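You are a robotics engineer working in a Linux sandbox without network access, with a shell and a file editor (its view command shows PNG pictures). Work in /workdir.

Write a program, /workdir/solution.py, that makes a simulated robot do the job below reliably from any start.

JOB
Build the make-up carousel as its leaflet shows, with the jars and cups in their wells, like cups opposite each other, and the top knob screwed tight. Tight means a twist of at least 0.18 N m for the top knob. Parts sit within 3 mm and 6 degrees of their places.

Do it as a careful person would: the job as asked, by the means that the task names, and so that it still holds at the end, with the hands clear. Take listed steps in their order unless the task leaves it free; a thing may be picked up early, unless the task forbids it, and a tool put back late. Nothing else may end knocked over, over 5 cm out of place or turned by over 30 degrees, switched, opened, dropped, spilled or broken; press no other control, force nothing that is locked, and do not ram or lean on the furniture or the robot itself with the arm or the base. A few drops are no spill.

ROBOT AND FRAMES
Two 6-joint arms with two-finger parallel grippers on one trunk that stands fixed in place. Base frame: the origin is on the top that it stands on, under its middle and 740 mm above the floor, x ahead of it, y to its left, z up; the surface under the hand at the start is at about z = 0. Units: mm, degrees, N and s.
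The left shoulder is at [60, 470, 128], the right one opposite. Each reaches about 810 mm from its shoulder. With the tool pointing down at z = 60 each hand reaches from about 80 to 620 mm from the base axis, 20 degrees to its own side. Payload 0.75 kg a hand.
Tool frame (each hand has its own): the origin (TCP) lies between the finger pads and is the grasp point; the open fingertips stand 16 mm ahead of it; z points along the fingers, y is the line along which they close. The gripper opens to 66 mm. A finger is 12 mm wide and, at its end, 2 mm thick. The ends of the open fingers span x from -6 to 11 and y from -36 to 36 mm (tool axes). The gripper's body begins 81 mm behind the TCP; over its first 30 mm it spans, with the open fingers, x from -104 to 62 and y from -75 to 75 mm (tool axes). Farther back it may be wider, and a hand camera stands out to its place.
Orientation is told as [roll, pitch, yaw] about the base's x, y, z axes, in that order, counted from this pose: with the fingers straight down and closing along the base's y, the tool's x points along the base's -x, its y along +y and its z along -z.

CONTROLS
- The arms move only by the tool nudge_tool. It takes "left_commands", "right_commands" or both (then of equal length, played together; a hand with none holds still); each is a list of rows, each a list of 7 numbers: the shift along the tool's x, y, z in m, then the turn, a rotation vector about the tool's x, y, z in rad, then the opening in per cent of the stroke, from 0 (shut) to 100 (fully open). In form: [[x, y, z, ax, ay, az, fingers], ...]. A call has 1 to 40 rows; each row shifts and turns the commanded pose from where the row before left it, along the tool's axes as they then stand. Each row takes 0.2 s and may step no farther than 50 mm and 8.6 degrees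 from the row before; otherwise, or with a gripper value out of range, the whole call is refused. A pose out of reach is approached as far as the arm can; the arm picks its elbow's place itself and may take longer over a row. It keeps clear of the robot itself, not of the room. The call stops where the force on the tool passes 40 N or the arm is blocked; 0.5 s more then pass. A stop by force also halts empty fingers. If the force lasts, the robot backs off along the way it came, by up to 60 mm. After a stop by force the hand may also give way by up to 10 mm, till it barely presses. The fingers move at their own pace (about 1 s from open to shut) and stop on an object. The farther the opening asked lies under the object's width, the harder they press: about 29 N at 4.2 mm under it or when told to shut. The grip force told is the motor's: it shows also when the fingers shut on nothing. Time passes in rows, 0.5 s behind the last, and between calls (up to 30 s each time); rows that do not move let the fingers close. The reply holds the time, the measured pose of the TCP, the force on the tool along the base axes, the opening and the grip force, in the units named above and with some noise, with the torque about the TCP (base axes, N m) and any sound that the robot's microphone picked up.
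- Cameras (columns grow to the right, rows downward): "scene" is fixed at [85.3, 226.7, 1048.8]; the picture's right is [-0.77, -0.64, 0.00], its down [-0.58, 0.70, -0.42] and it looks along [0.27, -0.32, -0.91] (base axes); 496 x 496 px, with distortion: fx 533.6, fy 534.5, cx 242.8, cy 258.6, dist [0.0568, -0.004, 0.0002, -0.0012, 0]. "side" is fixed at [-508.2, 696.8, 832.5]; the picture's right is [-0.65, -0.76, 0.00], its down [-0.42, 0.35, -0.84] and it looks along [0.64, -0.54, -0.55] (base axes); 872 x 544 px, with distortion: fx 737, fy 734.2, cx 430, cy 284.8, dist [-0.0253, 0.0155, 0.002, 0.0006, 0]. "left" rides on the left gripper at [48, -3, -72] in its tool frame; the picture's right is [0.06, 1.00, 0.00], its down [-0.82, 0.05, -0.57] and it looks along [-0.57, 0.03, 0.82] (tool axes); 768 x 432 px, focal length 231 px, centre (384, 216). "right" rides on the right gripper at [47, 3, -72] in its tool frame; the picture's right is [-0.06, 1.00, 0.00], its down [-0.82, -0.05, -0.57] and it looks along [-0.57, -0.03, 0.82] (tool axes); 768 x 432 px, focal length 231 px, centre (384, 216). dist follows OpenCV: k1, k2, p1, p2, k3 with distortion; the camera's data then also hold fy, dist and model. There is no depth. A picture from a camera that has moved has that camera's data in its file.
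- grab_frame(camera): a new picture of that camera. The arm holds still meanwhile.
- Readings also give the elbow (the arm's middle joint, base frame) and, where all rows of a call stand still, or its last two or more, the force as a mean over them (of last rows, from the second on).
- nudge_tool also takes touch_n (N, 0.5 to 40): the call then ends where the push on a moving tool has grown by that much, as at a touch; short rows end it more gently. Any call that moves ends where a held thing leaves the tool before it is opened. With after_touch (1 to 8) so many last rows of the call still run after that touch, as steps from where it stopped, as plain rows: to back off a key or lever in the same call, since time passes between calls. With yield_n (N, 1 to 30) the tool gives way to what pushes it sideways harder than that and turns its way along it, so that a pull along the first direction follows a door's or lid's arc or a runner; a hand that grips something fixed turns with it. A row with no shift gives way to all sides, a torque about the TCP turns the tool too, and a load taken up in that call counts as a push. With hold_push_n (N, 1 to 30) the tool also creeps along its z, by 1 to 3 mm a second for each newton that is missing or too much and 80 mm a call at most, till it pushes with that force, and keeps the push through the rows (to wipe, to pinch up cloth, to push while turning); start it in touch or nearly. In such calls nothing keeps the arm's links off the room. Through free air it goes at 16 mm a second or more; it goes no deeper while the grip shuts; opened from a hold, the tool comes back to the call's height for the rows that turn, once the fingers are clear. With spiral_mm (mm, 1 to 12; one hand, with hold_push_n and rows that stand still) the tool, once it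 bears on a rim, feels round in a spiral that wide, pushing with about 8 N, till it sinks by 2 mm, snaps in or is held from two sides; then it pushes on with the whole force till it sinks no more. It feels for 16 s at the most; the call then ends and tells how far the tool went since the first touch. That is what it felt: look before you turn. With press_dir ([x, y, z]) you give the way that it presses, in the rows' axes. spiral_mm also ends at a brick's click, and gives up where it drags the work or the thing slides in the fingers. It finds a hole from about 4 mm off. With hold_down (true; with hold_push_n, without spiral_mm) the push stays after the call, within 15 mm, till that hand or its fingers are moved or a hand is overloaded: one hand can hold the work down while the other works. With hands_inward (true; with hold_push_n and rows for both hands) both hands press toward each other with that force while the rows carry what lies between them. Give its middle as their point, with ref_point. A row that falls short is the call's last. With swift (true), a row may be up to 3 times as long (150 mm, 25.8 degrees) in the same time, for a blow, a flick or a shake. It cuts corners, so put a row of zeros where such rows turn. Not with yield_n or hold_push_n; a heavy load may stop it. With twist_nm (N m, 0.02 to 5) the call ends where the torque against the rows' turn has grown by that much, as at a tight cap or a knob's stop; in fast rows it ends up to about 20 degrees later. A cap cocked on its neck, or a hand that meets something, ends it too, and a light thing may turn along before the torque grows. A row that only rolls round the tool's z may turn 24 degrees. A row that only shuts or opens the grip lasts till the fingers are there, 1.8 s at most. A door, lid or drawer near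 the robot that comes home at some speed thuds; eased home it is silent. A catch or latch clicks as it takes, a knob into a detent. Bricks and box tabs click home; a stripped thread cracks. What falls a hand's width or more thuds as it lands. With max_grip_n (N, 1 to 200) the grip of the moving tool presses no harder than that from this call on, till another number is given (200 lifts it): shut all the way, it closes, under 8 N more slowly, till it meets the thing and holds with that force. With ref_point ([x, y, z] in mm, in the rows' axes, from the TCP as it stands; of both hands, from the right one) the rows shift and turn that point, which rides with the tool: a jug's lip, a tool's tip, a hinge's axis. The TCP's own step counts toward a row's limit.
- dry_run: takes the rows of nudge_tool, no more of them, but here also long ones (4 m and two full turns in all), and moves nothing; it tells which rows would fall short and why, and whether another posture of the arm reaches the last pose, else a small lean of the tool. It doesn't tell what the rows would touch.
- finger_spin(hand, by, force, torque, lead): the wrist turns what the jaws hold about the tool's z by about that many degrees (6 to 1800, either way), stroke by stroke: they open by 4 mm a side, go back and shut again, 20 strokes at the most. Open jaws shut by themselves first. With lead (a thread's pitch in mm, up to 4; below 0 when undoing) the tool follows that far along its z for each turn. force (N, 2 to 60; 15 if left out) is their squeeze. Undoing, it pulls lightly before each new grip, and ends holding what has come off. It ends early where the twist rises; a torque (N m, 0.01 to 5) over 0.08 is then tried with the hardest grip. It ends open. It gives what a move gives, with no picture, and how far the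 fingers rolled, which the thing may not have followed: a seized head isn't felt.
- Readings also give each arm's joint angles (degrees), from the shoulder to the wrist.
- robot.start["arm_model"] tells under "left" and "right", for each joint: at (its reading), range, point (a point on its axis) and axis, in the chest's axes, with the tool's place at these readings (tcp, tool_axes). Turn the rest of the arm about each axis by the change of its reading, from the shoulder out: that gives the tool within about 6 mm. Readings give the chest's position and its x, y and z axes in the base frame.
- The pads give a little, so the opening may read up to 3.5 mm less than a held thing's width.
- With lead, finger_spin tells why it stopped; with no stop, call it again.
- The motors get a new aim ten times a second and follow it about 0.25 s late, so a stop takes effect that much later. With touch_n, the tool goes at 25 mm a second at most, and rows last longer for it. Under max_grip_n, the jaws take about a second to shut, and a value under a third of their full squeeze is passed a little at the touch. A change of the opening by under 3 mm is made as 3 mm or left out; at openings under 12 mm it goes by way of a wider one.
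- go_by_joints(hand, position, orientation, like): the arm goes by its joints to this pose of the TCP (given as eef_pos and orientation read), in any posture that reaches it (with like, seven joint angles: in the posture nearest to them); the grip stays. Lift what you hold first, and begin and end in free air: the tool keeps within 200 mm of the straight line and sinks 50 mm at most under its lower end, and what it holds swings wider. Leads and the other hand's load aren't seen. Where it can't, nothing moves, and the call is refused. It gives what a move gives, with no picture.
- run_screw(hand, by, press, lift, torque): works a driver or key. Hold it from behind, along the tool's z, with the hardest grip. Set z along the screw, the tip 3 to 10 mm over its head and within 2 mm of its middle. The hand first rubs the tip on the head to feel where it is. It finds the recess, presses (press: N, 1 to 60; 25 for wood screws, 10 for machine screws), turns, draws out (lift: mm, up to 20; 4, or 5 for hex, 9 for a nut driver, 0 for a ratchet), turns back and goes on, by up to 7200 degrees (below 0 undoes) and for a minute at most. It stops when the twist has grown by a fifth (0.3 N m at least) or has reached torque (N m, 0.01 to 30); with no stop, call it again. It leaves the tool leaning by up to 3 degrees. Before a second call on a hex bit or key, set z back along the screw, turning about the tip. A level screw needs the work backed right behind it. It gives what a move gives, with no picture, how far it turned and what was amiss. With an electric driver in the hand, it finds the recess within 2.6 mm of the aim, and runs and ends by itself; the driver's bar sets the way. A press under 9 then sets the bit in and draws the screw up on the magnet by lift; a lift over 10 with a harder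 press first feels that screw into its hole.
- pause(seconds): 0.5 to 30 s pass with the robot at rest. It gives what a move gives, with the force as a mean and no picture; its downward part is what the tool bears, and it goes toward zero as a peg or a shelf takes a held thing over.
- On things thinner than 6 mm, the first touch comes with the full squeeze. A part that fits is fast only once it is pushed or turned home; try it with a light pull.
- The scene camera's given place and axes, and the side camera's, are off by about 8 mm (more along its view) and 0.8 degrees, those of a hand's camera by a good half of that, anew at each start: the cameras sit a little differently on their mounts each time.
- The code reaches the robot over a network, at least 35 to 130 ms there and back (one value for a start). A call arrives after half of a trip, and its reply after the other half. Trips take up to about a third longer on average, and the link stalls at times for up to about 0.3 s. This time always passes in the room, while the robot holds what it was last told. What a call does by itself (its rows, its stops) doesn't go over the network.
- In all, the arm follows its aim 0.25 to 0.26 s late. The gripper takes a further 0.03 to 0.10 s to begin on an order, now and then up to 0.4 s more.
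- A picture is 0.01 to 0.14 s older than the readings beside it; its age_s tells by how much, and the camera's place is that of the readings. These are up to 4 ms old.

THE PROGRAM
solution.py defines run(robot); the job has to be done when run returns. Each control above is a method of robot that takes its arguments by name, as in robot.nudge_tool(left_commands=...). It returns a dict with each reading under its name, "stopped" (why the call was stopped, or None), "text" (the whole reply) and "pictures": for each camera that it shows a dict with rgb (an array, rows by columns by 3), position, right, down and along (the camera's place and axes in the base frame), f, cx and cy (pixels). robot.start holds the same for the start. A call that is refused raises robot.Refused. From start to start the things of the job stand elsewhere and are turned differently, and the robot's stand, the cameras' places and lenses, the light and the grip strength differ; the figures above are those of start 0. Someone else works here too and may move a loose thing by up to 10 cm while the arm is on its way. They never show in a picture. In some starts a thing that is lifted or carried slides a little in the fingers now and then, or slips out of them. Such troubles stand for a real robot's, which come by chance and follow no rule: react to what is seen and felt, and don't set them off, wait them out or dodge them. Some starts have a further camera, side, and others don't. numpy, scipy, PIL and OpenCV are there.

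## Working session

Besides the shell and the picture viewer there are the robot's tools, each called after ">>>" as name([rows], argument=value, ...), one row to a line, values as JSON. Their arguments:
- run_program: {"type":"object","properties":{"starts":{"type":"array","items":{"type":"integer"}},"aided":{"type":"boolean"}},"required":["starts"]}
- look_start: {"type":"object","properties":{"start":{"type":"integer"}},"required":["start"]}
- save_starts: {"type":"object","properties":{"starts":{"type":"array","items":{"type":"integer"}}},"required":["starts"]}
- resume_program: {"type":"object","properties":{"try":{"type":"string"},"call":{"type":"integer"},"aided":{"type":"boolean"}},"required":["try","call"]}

Start 0 reads:
time: 0.0
left_eef_pos: [347.2, 62.4, 222.5]
left_orientation: [0.8, 0.5, -0.3]
left_contact_force: [-0.7, 0.5, -0.4]
left_ft_torque: [0.01, 0.0, 0.01]
left_grip_width: 66.1
left_grasp_force: 0.0
left_joint angles: [54.9, 32.4, 0.0, 43.6, 0.0, 105.0, 54.5]
left_elbow: [181.0, 298.0, 349.8]
right_eef_pos: [329.8, -255.4, 280.0]
right_orientation: [-0.4, 0.7, 0.3]
right_contact_force: [0.7, -0.2, 1.1]
right_ft_torque: [0.0, -0.02, 0.02]
right_grip_width: 66.1
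right_grasp_force: 0.1
right_joint angles: [38.4, -1.5, 0.0, 81.8, 0.2, 100.5, 38.1]
right_elbow: [101.0, -438.1, 428.8]
chest position: [0.1, 0.0, 127.9]
chest axes: [[1.0, 0.0004, 0.0], [-0.0004, 1.0, 0.0], [0.0, 0.0, 1.0]]
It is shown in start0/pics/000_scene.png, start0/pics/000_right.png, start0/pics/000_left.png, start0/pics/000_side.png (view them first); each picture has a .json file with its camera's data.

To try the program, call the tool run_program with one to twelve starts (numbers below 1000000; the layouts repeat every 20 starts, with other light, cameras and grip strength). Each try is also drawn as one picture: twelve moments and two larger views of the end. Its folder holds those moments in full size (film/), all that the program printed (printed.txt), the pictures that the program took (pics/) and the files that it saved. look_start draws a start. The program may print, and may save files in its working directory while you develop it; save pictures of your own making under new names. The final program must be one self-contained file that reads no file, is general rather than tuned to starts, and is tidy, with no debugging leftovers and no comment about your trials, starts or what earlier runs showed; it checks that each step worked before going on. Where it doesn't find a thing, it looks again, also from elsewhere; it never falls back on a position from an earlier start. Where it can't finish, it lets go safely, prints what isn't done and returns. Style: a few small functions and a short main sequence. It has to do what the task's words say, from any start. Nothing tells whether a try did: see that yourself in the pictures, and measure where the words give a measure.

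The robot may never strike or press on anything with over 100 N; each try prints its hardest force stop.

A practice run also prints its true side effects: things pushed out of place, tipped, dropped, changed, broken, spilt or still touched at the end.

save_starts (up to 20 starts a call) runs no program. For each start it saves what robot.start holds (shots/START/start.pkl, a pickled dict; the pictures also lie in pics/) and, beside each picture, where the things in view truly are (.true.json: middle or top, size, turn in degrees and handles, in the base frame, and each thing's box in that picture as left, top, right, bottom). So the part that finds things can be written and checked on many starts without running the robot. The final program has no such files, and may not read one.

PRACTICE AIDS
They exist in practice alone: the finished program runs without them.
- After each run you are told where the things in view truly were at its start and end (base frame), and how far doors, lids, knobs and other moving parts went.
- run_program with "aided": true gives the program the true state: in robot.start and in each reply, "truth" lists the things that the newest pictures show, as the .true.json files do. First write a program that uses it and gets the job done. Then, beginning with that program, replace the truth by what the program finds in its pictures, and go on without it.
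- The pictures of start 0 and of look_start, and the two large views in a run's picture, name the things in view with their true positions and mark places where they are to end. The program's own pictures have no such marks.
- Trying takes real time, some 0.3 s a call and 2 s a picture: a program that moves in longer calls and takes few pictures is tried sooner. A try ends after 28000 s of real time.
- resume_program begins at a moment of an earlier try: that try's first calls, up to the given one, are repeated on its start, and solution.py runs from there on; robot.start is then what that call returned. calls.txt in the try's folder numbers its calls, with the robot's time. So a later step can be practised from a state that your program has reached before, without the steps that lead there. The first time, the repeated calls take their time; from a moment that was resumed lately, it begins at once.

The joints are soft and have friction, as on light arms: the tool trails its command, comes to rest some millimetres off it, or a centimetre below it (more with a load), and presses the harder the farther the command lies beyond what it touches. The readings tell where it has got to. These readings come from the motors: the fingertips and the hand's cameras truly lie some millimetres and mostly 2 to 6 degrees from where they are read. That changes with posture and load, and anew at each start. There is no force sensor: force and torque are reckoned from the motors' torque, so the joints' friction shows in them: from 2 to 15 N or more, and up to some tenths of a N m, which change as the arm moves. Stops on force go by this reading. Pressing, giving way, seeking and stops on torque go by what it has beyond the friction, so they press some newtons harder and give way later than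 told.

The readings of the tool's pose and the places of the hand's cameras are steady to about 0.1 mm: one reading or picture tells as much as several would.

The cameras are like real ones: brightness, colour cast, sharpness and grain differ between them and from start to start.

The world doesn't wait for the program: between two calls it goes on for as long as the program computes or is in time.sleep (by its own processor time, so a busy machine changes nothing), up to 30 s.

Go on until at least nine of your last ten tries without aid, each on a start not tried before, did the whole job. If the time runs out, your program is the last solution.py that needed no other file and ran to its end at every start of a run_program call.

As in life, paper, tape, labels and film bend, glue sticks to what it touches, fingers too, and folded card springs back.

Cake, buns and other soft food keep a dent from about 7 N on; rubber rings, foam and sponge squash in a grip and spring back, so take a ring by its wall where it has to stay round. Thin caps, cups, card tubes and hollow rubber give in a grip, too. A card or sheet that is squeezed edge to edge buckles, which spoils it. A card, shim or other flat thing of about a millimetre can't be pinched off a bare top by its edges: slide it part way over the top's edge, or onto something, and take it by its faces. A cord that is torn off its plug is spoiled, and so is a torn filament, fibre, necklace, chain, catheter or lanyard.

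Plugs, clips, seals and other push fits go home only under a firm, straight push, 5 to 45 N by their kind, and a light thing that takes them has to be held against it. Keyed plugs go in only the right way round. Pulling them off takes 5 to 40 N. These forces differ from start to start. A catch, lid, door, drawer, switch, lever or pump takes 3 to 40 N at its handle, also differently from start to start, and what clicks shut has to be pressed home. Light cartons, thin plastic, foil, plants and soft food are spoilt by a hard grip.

```bash
cd /workdir; ls -laR . | head -60; cat start0/pics/*.json | head -150; nproc; free -g; python3 -c "import cv2,scipy,numpy;print(cv2.__version__,scipy.__version__,numpy.__version__)"; python3 --version; pip list 2>/dev/null
```

```text
.:
total 16
drwxr-xr-x  4 agent agent 4096 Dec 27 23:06 .
drwxr-xr-x 22 root  root  4096 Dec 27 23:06 ..
drwxr-xr-x  2 agent agent 4096 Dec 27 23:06 pics
drwxr-xr-x  3 agent agent 4096 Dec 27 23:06 start0

./pics:
total 8
drwxr-xr-x 2 agent agent 4096 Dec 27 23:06 .
drwxr-xr-x 4 agent agent 4096 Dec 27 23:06 ..

./start0:
total 12
drwxr-xr-x 3 agent agent 4096 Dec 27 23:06 .
drwxr-xr-x 4 agent agent 4096 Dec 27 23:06 ..
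drwxr-xr-x 2 agent agent 4096 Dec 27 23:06 pics

./start0/pics:
total 2024
drwxr-xr-x 2 agent agent   4096 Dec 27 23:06 .
drwxr-xr-x 3 agent agent   4096 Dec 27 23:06 ..
-rw-r--r-- 1 agent agent    191 Jan  1  1970 000_left.json
-rw-r--r-- 1 agent agent 503729 Jan  1  1970 000_left.png
-rw-r--r-- 1 agent agent    198 Jan  1  1970 000_right.json
-rw-r--r-- 1 agent agent 441445 Jan  1  1970 000_right.png
-rw-r--r-- 1 agent agent    274 Jan  1  1970 000_scene.json
-rw-r--r-- 1 agent agent 397791 Jan  1  1970 000_scene.png
-rw-r--r-- 1 agent agent    274 Jan  1  1970 000_side.json
-rw-r--r-- 1 agent agent 699073 Jan  1  1970 000_side.png
{"position": [299.4, 58.9, 293.6], "right": [-0.055, 0.9984, 0.0146], "down": [0.8221, 0.037, 0.5681], "along": [0.5666, 0.0432, -0.8228], "f": 231.4, "cx": 384.0, "cy": 216.0, "age_s": 0.04}{"position": [283.5, -253.4, 351.4], "right": [0.0552, 0.9985, -0.0076], "down": [0.8242, -0.0413, 0.5649], "along": [0.5637, -0.0374, -0.8251], "f": 231.4, "cx": 384.0, "cy": 216.0, "age_s": 0.047}{"position": [85.3, 226.7, 1048.8], "right": [-0.7691, -0.6391, 0.0], "down": [-0.5798, 0.6978, -0.4207], "along": [0.2688, -0.3235, -0.9072], "f": 533.6, "cx": 242.8, "cy": 258.6, "fy": 534.5, "dist": [0.0568, -0.004, 0.0002, -0.0012, 0], "model": "radial", "age_s": 0.042}{"position": [-508.2, 696.8, 832.5], "right": [-0.6493, -0.7605, 0.0], "down": [-0.4156, 0.3548, -0.8375], "along": [0.6369, -0.5438, -0.5464], "f": 737.0, "cx": 430.0, "cy": 284.8, "fy": 734.2, "dist": [-0.0253, 0.0155, 0.002, 0.0006, 0], "model": "radial", "age_s": 0.031}2
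               total        used        free      shared  buff/cache   available
Mem:               3           0           3           0           0           3
Swap:              0           0           0
4.12.0 1.16.1 2.3.5
Python 3.13.15
```

View /workdir/start0/pics/000_scene.png

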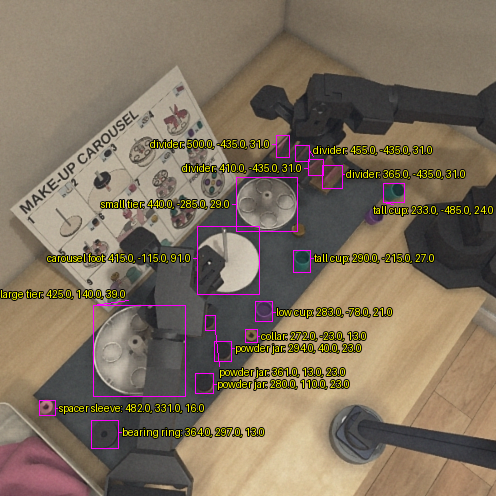

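View /workdir/start0/pics/000_right.png

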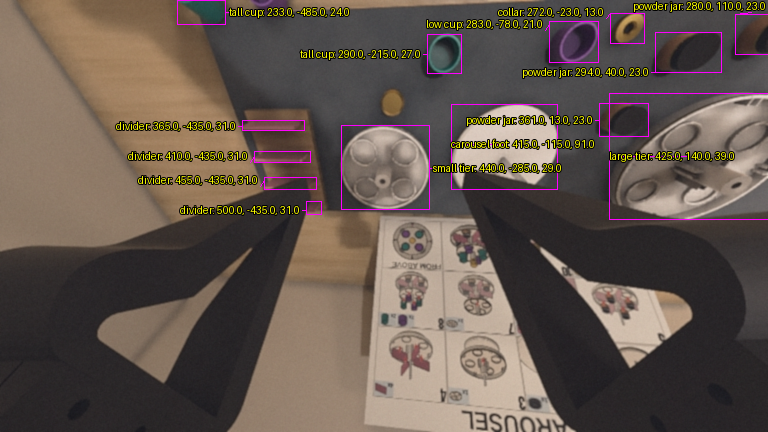

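View /workdir/start0/pics/000_left.png

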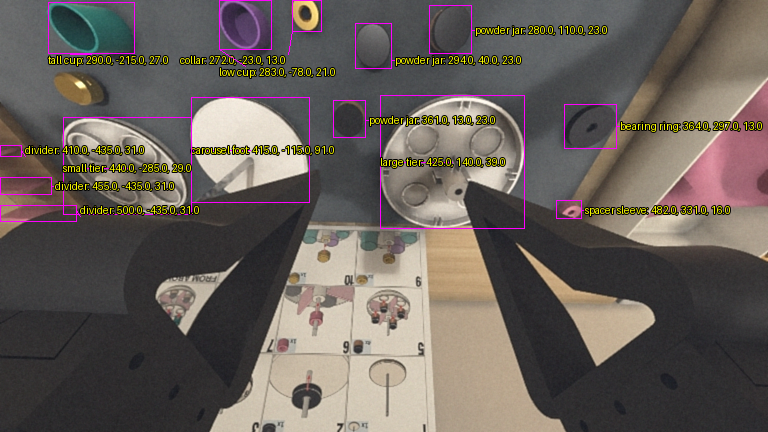

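View /workdir/start0/pics/000_side.png

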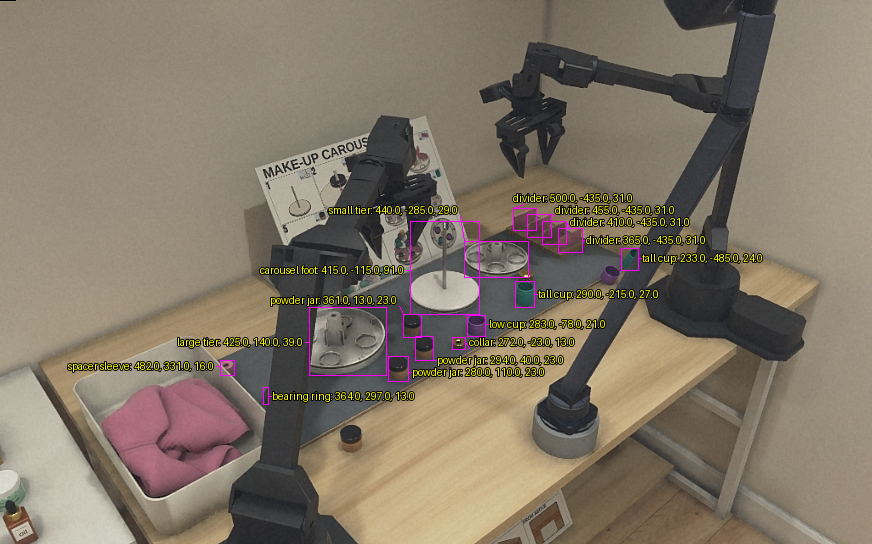

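>>> save_starts(starts=[0,1,2,3,4,5,6,7,8,9,10,11,12,13,14,15,16,17,18,19])

```text
shots/0: start.pkl, pics/000_scene.true.json, pics/000_right.true.json, pics/000_left.true.json, pics/000_side.true.json
shots/1: start.pkl, pics/000_scene.true.json, pics/000_right.true.json, pics/000_left.true.json, pics/000_side.true.json
shots/2: start.pkl, pics/000_scene.true.json, pics/000_right.true.json, pics/000_left.true.json, pics/000_side.true.json
shots/3: start.pkl, pics/000_scene.true.json, pics/000_right.true.json, pics/000_left.true.json, pics/000_side.true.json
shots/4: start.pkl, pics/000_scene.true.json, pics/000_right.true.json, pics/000_left.true.json, pics/000_side.true.json
shots/5: start.pkl, pics/000_scene.true.json, pics/000_right.true.json, pics/000_left.true.json, pics/000_side.true.json
shots/6: start.pkl, pics/000_scene.true.json, pics/000_right.true.json, pics/000_left.true.json, pics/000_side.true.json
shots/7: start.pkl, pics/000_scene.true.json, pics/000_right.true.json, pics/000_left.true.json, pics/000_side.true.json
shots/8: start.pkl, pics/000_scene.true.json, pics/000_right.true.json, pics/000_left.true.json, pics/000_side.true.json
shots/9: start.pkl, pics/000_scene.true.json, pics/000_right.true.json, pics/000_left.true.json, pics/000_side.true.json
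shots/10: start.pkl, pics/000_scene.true.json, pics/000_right.true.json, pics/000_left.true.json, pics/000_side.true.json
shots/11: start.pkl, pics/000_scene.true.json, pics/000_right.true.json, pics/000_left.true.json, pics/000_side.true.json
shots/12: start.pkl, pics/000_scene.true.json, pics/000_right.true.json, pics/000_left.true.json, pics/000_side.true.json
shots/13: start.pkl, pics/000_scene.true.json, pics/000_right.true.json, pics/000_left.true.json, pics/000_side.true.json
shots/14: start.pkl, pics/000_scene.true.json, pics/000_right.true.json, pics/000_left.true.json, pics/000_side.true.json
shots/15: start.pkl, pics/000_scene.true.json, pics/000_right.true.json, pics/000_left.true.json, pics/000_side.true.json
shots/16: start.pkl, pics/000_scene.true.json, pics/000_right.true.json, pics/000_left.true.json, pics/000_side.true.json
shots/17: start.pkl, pics/000_scene.true.json, pics/000_right.true.json, pics/000_left.true.json, pics/000_side.true.json
shots/18: start.pkl, pics/000_scene.true.json, pics/000_right.true.json, pics/000_left.true.json, pics/000_side.true.json
shots/19: start.pkl, pics/000_scene.true.json, pics/000_right.true.json, pics/000_left.true.json, pics/000_side.true.json
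```

```bash
cd /workdir; ls -R shots/0; for f in shots/0/pics/*.true.json; do echo $f; cat $f; echo; done; python3 -c "
import pickle
d=pickle.load(open('shots/0/start.pkl','rb'))
for k,v in d.items():
    if k=='pictures':
        for c,p in v.items(): print(c,{a:(b if a!='rgb' else b.shape) for a,b in p.items()})
    else: print(k,v)
"
```

```text
shots/0:
pics
start.pkl

shots/0/pics:
000_left.json
000_left.png
000_left.true.json
000_right.json
000_right.png
000_right.true.json
000_scene.json
000_scene.png
000_scene.true.json
000_side.json
000_side.png
000_side.true.json
shots/0/pics/000_left.true.json
{"time_s": 0.0, "things": [{"name": "carousel foot", "centre": [415.0, -115.0, 91.0], "size": [140.0, 140.0, 166.0], "yaw": -16.0, "tilt": 0, "foot_top_z": [8.0, 174.0], "box": [191, 97, 309, 202]}, {"name": "bearing ring", "centre": [364.0, 297.0, 13.0], "size": [48.0, 48.0, 10.0], "yaw": -159.0, "tilt": 0, "foot_top_z": [8.0, 18.0], "box": [564, 104, 616, 148]}, {"name": "spacer sleeve", "centre": [482.0, 331.0, 16.0], "size": [25.0, 25.0, 16.0], "yaw": 93.0, "tilt": 0, "foot_top_z": [8.0, 24.0], "box": [556, 200, 581, 218]}, {"name": "collar", "centre": [272.0, -23.0, 13.0], "size": [24.0, 24.0, 9.0], "yaw": -90.0, "tilt": 0, "foot_top_z": [8.0, 17.0], "box": [292, 0, 321, 31]}, {"name": "large tier", "centre": [425.0, 140.0, 39.0], "size": [180.0, 180.0, 62.0], "yaw": -90.0, "tilt": 0, "foot_top_z": [8.0, 70.0], "box": [380, 95, 524, 228]}, {"name": "small tier", "centre": [440.0, -285.0, 29.0], "size": [136.0, 136.0, 42.0], "yaw": -90.0, "tilt": 0, "foot_top_z": [8.0, 50.0], "box": [63, 117, 191, 214]}, {"name": "divider", "centre": [365.0, -435.0, 31.0], "size": [72.0, 4.0, 40.0], "yaw": -90.0, "tilt": 0, "foot_top_z": [11.0, 51.0]}, {"name": "powder jar", "centre":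 [294.0, 40.0, 23.0], "size": [33.0, 33.0, 29.0], "yaw": 21.0, "tilt": 0, "foot_top_z": [8.0, 37.0], "box": [355, 23, 391, 68]}, {"name": "tall cup", "centre": [290.0, -215.0, 27.0], "size": [34.0, 34.0, 38.0], "yaw": -90.0, "tilt": 0, "foot_top_z": [8.0, 46.0], "box": [48, 2, 134, 53]}, {"name": "divider", "centre": [410.0, -435.0, 31.0], "size": [72.0, 4.0, 40.0], "yaw": -90.0, "tilt": 0, "foot_top_z": [11.0, 51.0], "box": [0, 145, 21, 156]}, {"name": "powder jar", "centre": [280.0, 110.0, 23.0], "size": [33.0, 33.0, 29.0], "yaw": -90.0, "tilt": 0, "foot_top_z": [8.0, 37.0], "box": [429, 5, 471, 53]}, {"name": "low cup", "centre": [283.0, -78.0, 21.0], "size": [34.0, 34.0, 26.0], "yaw": -113.0, "tilt": 0, "foot_top_z": [8.0, 34.0], "box": [219, 0, 271, 49]}, {"name": "divider", "centre": [455.0, -435.0, 31.0], "size": [72.0, 4.0, 40.0], "yaw": -90.0, "tilt": 0, "foot_top_z": [11.0, 51.0], "box": [0, 177, 51, 194]}, {"name": "powder jar", "centre": [361.0, 13.0, 23.0], "size": [33.0, 33.0, 29.0], "yaw": -52.0, "tilt": 0, "foot_top_z": [8.0, 37.0], "box": [333, 100, 365, 137]}, {"name": "tall cup", "centre": [233.0, -485.0, 24.0], "size": [34.0, 34.0, 38.0], "yaw": -35.0, "tilt": 22, "foot_top_z": [-3.0, 50.0]}, {"name": "divider", "centre": [500.0, -435.0, 31.0], "size": [72.0, 4.0, 40.0], "yaw": -90.0, "tilt": 0, "foot_top_z": [11.0, 51.0], "box": [0, 205, 76, 221]}]}
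shots/0/pics/000_right.true.json
{"time_s": 0.0, "things": [{"name": "carousel foot", "centre": [415.0, -115.0, 91.0], "size": [140.0, 140.0, 166.0], "yaw": -16.0, "tilt": 0, "foot_top_z": [8.0, 174.0], "box": [451, 104, 557, 189]}, {"name": "bearing ring", "centre": [364.0, 297.0, 13.0], "size": [48.0, 48.0, 10.0], "yaw": -159.0, "tilt": 0, "foot_top_z": [8.0, 18.0]}, {"name": "spacer sleeve", "centre": [482.0, 331.0, 16.0], "size": [25.0, 25.0, 16.0], "yaw": 93.0, "tilt": 0, "foot_top_z": [8.0, 24.0]}, {"name": "collar", "centre": [272.0, -23.0, 13.0], "size": [24.0, 24.0, 9.0], "yaw": -90.0, "tilt": 0, "foot_top_z": [8.0, 17.0], "box": [610, 13, 644, 43]}, {"name": "large tier", "centre": [425.0, 140.0, 39.0], "size": [180.0, 180.0, 62.0], "yaw": -90.0, "tilt": 0, "foot_top_z": [8.0, 70.0], "box": [609, 93, 768, 219]}, {"name": "small tier", "centre": [440.0, -285.0, 29.0], "size": [136.0, 136.0, 42.0], "yaw": -90.0, "tilt": 0, "foot_top_z": [8.0, 50.0], "box": [341, 125, 429, 209]}, {"name": "divider", "centre": [365.0, -435.0, 31.0], "size": [72.0, 4.0, 40.0], "yaw": -90.0, "tilt": 0, "foot_top_z": [11.0, 51.0], "box": [242, 120, 304, 130]}, {"name": "powder jar", "centre": [294.0, 40.0, 23.0], "size": [33.0, 33.0, 29.0], "yaw": 21.0, "tilt": 0, "foot_top_z": [8.0, 37.0], "box": [655, 32, 721, 72]}, {"name": "tall cup", "centre": [290.0, -215.0, 27.0], "size": [34.0, 34.0, 38.0], "yaw": -90.0, "tilt": 0, "foot_top_z": [8.0, 46.0], "box": [427, 34, 461, 73]}, {"name": "divider", "centre": [410.0, -435.0, 31.0], "size": [72.0, 4.0, 40.0], "yaw": -90.0, "tilt": 0, "foot_top_z": [11.0, 51.0], "box": [254, 151, 310, 162]}, {"name": "powder jar", "centre": [280.0, 110.0, 23.0], "size": [33.0, 33.0, 29.0], "yaw": -90.0, "tilt": 0, "foot_top_z": [8.0, 37.0], "box": [735, 14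, 768, 54]}, {"name": "low cup", "centre": [283.0, -78.0, 21.0], "size": [34.0, 34.0, 26.0], "yaw": -113.0, "tilt": 0, "foot_top_z": [8.0, 34.0], "box": [549, 21, 598, 62]}, {"name": "divider", "centre": [455.0, -435.0, 31.0], "size": [72.0, 4.0, 40.0], "yaw": -90.0, "tilt": 0, "foot_top_z": [11.0, 51.0], "box": [264, 177, 316, 189]}, {"name": "powder jar", "centre": [361.0, 13.0, 23.0], "size": [33.0, 33.0, 29.0], "yaw": -52.0, "tilt": 0, "foot_top_z": [8.0, 37.0], "box": [599, 103, 648, 136]}, {"name": "tall cup", "centre": [233.0, -485.0, 24.0], "size": [34.0, 34.0, 38.0], "yaw": -35.0, "tilt": 22, "foot_top_z": [-3.0, 50.0], "box": [177, 0, 225, 24]}, {"name": "divider", "centre": [500.0, -435.0, 31.0], "size": [72.0, 4.0, 40.0], "yaw": -90.0, "tilt": 0, "foot_top_z": [11.0, 51.0], "box": [306, 201, 321, 214]}]}
shots/0/pics/000_scene.true.json
{"time_s": 0.0, "things": [{"name": "carousel foot", "centre": [415.0, -115.0, 91.0], "size": [140.0, 140.0, 166.0], "yaw": -16.0, "tilt": 0, "foot_top_z": [8.0, 174.0], "box": [197, 226, 259, 294]}, {"name": "bearing ring", "centre": [364.0, 297.0, 13.0], "size": [48.0, 48.0, 10.0], "yaw": -159.0, "tilt": 0, "foot_top_z": [8.0, 18.0], "box": [91, 420, 118, 448]}, {"name": "spacer sleeve", "centre": [482.0, 331.0, 16.0], "size": [25.0, 25.0, 16.0], "yaw": 93.0, "tilt": 0, "foot_top_z": [8.0, 24.0], "box": [39, 400, 55, 415]}, {"name": "collar", "centre": [272.0, -23.0, 13.0], "size": [24.0, 24.0, 9.0], "yaw": -90.0, "tilt": 0, "foot_top_z": [8.0, 17.0], "box": [245, 329, 257, 342]}, {"name": "large tier", "centre": [425.0, 140.0, 39.0], "size": [180.0, 180.0, 62.0], "yaw": -90.0, "tilt": 0, "foot_top_z": [8.0, 70.0], "box": [93, 305, 185, 396]}, {"name": "small tier", "centre": [440.0, -285.0, 29.0], "size": [136.0, 136.0, 42.0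], "yaw": -90.0, "tilt": 0, "foot_top_z": [8.0, 50.0], "box": [236, 177, 297, 231]}, {"name": "divider", "centre": [365.0, -435.0, 31.0], "size": [72.0, 4.0, 40.0], "yaw": -90.0, "tilt": 0, "foot_top_z": [11.0, 51.0], "box": [322, 165, 342, 188]}, {"name": "powder jar", "centre": [294.0, 40.0, 23.0], "size": [33.0, 33.0, 29.0], "yaw": 21.0, "tilt": 0, "foot_top_z": [8.0, 37.0], "box": [214, 341, 231, 361]}, {"name": "tall cup", "centre": [290.0, -215.0, 27.0], "size": [34.0, 34.0, 38.0], "yaw": -90.0, "tilt": 0, "foot_top_z": [8.0, 46.0], "box": [293, 250, 310, 272]}, {"name": "divider", "centre": [410.0, -435.0, 31.0], "size": [72.0, 4.0, 40.0], "yaw": -90.0, "tilt": 0, "foot_top_z": [11.0, 51.0], "box": [308, 159, 323, 175]}, {"name": "powder jar", "centre": [280.0, 110.0, 23.0], "size": [33.0, 33.0, 29.0], "yaw": -90.0, "tilt": 0, "foot_top_z": [8.0, 37.0], "box": [195, 373, 213, 393]}, {"name": "low cup", "centre": [283.0, -78.0, 21.0], "size": [34.0, 34.0, 26.0], "yaw": -113.0, "tilt": 0, "foot_top_z": [8.0, 34.0], "box": [255, 301, 272, 321]}, {"name": "divider", "centre": [455.0, -435.0, 31.0], "size": [72.0, 4.0, 40.0], "yaw": -90.0, "tilt": 0, "foot_top_z": [11.0, 51.0], "box": [295, 145, 309, 161]}, {"name": "powder jar", "centre": [361.0, 13.0, 23.0], "size": [33.0, 33.0, 29.0], "yaw": -52.0, "tilt": 0, "foot_top_z": [8.0, 37.0], "box": [205, 315, 215, 330]}, {"name": "tall cup", "centre": [233.0, -485.0, 24.0], "size": [34.0, 34.0, 38.0], "yaw": -35.0, "tilt": 22, "foot_top_z": [-3.0, 50.0], "box": [383, 183, 404, 202]}, {"name": "divider", "centre": [500.0, -435.0, 31.0], "size": [72.0, 4.0, 40.0], "yaw": -90.0, "tilt": 0, "foot_top_z": [11.0, 51.0], "box": [276, 135, 289, 157]}]}
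shots/0/pics/000_side.true.json
{"time_s": 0.0, "things": [{"name": "carousel foot", "centre": [415.0, -115.0, 91.0], "size": [140.0, 140.0, 166.0], "yaw": -16.0, "tilt": 0, "foot_top_z": [8.0, 174.0], "box": [410, 221, 479, 314]}, {"name": "bearing ring", "centre": [364.0, 297.0, 13.0], "size": [48.0, 48.0, 10.0], "yaw": -159.0, "tilt": 0, "foot_top_z": [8.0, 18.0], "box": [263, 387, 268, 404]}, {"name": "spacer sleeve", "centre": [482.0, 331.0, 16.0], "size": [25.0, 25.0, 16.0], "yaw": 93.0, "tilt": 0, "foot_top_z": [8.0, 24.0], "box": [220, 360, 234, 375]}, {"name": "collar", "centre": [272.0, -23.0, 13.0], "size": [24.0, 24.0, 9.0], "yaw": -90.0, "tilt": 0, "foot_top_z": [8.0, 17.0], "box": [452, 337, 465, 349]}, {"name": "large tier", "centre": [425.0, 140.0, 39.0], "size": [180.0, 180.0, 62.0], "yaw": -90.0, "tilt": 0, "foot_top_z": [8.0, 70.0], "box": [309, 307, 386, 375]}, {"name": "small tier", "centre": [440.0, -285.0, 29.0], "size": [136.0, 136.0, 42.0], "yaw": -90.0, "tilt": 0, "foot_top_z": [8.0, 50.0], "box": [464, 241, 528, 277]}, {"name": "divider", "centre": [365.0, -435.0, 31.0], "size": [72.0, 4.0, 40.0], "yaw": -90.0, "tilt": 0, "foot_top_z": [11.0, 51.0], "box": [558, 228, 582, 252]}, {"name": "powder jar", "centre": [294.0, 40.0, 23.0], "size": [33.0, 33.0, 29.0], "yaw": 21.0, "tilt": 0, "foot_top_z": [8.0, 37.0], "box": [415, 336, 433, 360]}, {"name": "tall cup", "centre": [290.0, -215.0, 27.0], "size": [34.0, 34.0, 38.0], "yaw": -90.0, "tilt": 0, "foot_top_z": [8.0, 46.0], "box": [515, 281, 534, 307]}, {"name": "divider", "centre": [410.0, -435.0, 31.0], "size": [72.0, 4.0, 40.0], "yaw": -90.0, "tilt": 0, "foot_top_z": [11.0, 51.0], "box": [542, 221, 566, 244]}, {"name": "powder jar", "centre": [280.0, 110.0, 23.0], "size": [33.0, 33.0, 29.0], "yaw":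 -90.0, "tilt": 0, "foot_top_z": [8.0, 37.0], "box": [388, 356, 408, 381]}, {"name": "low cup", "centre": [283.0, -78.0, 21.0], "size": [34.0, 34.0, 26.0], "yaw": -113.0, "tilt": 0, "foot_top_z": [8.0, 34.0], "box": [467, 315, 485, 336]}, {"name": "divider", "centre": [455.0, -435.0, 31.0], "size": [72.0, 4.0, 40.0], "yaw": -90.0, "tilt": 0, "foot_top_z": [11.0, 51.0], "box": [527, 214, 551, 237]}, {"name": "powder jar", "centre": [361.0, 13.0, 23.0], "size": [33.0, 33.0, 29.0], "yaw": -52.0, "tilt": 0, "foot_top_z": [8.0, 37.0], "box": [403, 314, 421, 337]}, {"name": "tall cup", "centre": [233.0, -485.0, 24.0], "size": [34.0, 34.0, 38.0], "yaw": -35.0, "tilt": 22, "foot_top_z": [-3.0, 50.0], "box": [621, 248, 638, 270]}, {"name": "divider", "centre": [500.0, -435.0, 31.0], "size": [72.0, 4.0, 40.0], "yaw": -90.0, "tilt": 0, "foot_top_z": [11.0, 51.0], "box": [513, 208, 536, 230]}]}
stopped None
text time: 0.0
left_eef_pos: [347.2, 62.4, 222.5]
left_orientation: [0.8, 0.5, -0.3]
left_contact_force: [-0.7, 0.5, -0.4]
left_ft_torque: [0.01, 0.0, 0.01]
left_grip_width: 66.1
left_grasp_force: 0.0
left_joint angles: [54.9, 32.4, 0.0, 43.6, 0.0, 105.0, 54.5]
left_elbow: [181.0, 298.0, 349.8]
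right_eef_pos: [329.8, -255.4, 280.0]
right_orientation: [-0.4, 0.7, 0.3]
right_contact_force: [0.7, -0.2, 1.1]
right_ft_torque: [0.0, -0.02, 0.02]
right_grip_width: 66.1
right_grasp_force: 0.1
right_joint angles: [38.4, -1.5, 0.0, 81.8, 0.2, 100.5, 38.1]
right_elbow: [101.0, -438.1, 428.8]
chest position: [0.1, 0.0, 127.9]
chest axes: [[1.0, 0.0004, 0.0], [-0.0004, 1.0, 0.0], [0.0, 0.0, 1.0]]
time 0.0
left_eef_pos [347.2, 62.4, 222.5]
left_orientation [0.8, 0.5, -0.3]
left_contact_force [-0.7, 0.5, -0.4]
left_ft_torque [0.01, 0.0, 0.01]
left_grip_width 66.1
left_grasp_force 0.0
left_joint angles [54.9, 32.4, 0.0, 43.6, 0.0, 105.0, 54.5]
left_elbow [181.0, 298.0, 349.8]
right_eef_pos [329.8, -255.4, 280.0]
right_orientation [-0.4, 0.7, 0.3]
right_contact_force [0.7, -0.2, 1.1]
right_ft_torque [0.0, -0.02, 0.02]
right_grip_width 66.1
right_grasp_force 0.1
right_joint angles [38.4, -1.5, 0.0, 81.8, 0.2, 100.5, 38.1]
right_elbow [101.0, -438.1, 428.8]
chest position [0.1, 0.0, 127.9]
chest axes [[1.0, 0.0004, 0.0], [-0.0004, 1.0, 0.0], [0.0, 0.0, 1.0]]
scene {'position': array([  85.3,  226.7, 1048.8]), 'right': array([-0.7691, -0.6391,  0.    ]), 'down': array([-0.5798,  0.6978, -0.4207]), 'along': array([ 0.2688, -0.3235, -0.9072]), 'f': 533.6, 'cx': 242.8, 'cy': 258.6, 'fy': 534.5, 'dist': array([ 0.0568, -0.004 ,  0.0002, -0.0012,  0.    ]), 'model': 'radial', 'age_s': 0.042, 'rgb': (496, 496, 3)}
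right {'position': array([ 283.5, -253.4,  351.4]), 'right': array([ 0.0552,  0.9985, -0.0076]), 'down': array([ 0.8242, -0.0413,  0.5649]), 'along': array([ 0.5637, -0.0374, -0.8251]), 'f': 231.4, 'cx': 384.0, 'cy': 216.0, 'age_s': 0.047, 'rgb': (432, 768, 3)}
left {'position': array([299.4,  58.9, 293.6]), 'right': array([-0.055 ,  0.9984,  0.0146]), 'down': array([0.8221, 0.037 , 0.5681]), 'along': array([ 0.5666,  0.0432, -0.8228]), 'f': 231.4, 'cx': 384.0, 'cy': 216.0, 'age_s': 0.04, 'rgb': (432, 768, 3)}
side {'position': array([-508.2,  696.8,  832.5]), 'right': array([-0.6493, -0.7605,  0.    ]), 'down': array([-0.4156,  0.3548, -0.8375]), 'along': array([ 0.6369, -0.5438, -0.5464]), 'f': 737.0, 'cx': 430.0, 'cy': 284.8, 'fy': 734.2, 'dist': array([-0.0253,  0.0155,  0.002 ,  0.0006,  0.    ]), 'model': 'radial', 'age_s': 0.031, 'rgb': (544, 872, 3)}
arm_model {'left': {'at': [54.85, 32.36, 0.0, 43.62, 0.01, 105.01, 54.52], 'range': [[-175.0, 175.0], [-104.0, 70.0], [0.0, 0.0], [2.0, 178.0], [-175.0, 175.0], [-105.0, 126.0], [-175.0, 175.0]], 'point': [[60.0, 470.0, -48.0], [60.0, 470.0, 0.0], [60.0, 470.0, 0.0], [181.4, 297.6, 221.6], [293.1, 138.9, 270.0], [349.0, 59.6, 294.2], [347.9, 61.0, 189.5]], 'axis': [[0.0, 0.0, -1.0], [0.8177, 0.5757, 0.0], [0.0, 0.0, 0.0], [0.8177, 0.5757, 0.0], [-0.5585, 0.7933, -0.2421], [0.8177, 0.5756, -0.0002], [0.0102, -0.0141, 0.9998]], 'slides': [False, False, False, False, False, False, False], 'tcp': [347.0, 62.4, 94.5], 'tool_axes': [[-0.9999, 0.005, 0.0095], [0.0052, 0.9999, 0.014], [-0.0094, 0.0141, -0.9999]]}, 'right': {'at': [38.38, -1.49, 0.0, 81.85, 0.19, 100.5, 38.11], 'range': [[-175.0, 175.0], [-104.0, 70.0], [0.0, 0.0], [2.0, 178.0], [-175.0, 175.0], [-105.0, 126.0], [-175.0, 175.0]], 'point': [[60.0, -470.0, -48.0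], [60.0, -470.0, 0.0], [60.0, -470.0, 0.0], [100.6, -437.9, 301.5], [255.1, -315.5, 335.0], [332.4, -254.2, 351.7], [330.9, -254.9, 247.0]], 'axis': [[0.0, 0.0, 1.0], [-0.6209, 0.7839, 0.0], [0.0, 0.0, 0.0], [-0.6209, 0.7839, 0.0], [0.7728, 0.6121, 0.1675], [-0.6213, 0.7835, 0.0033], [-0.0139, -0.0068, -0.9999]], 'slides': [False, False, False, False, False, False, False], 'tcp': [329.7, -255.6, 152.0], 'tool_axes': [[-0.9999, -0.0045, 0.0131], [-0.0046, 1.0, -0.0067], [-0.0131, -0.0068, -0.9999]]}}
```

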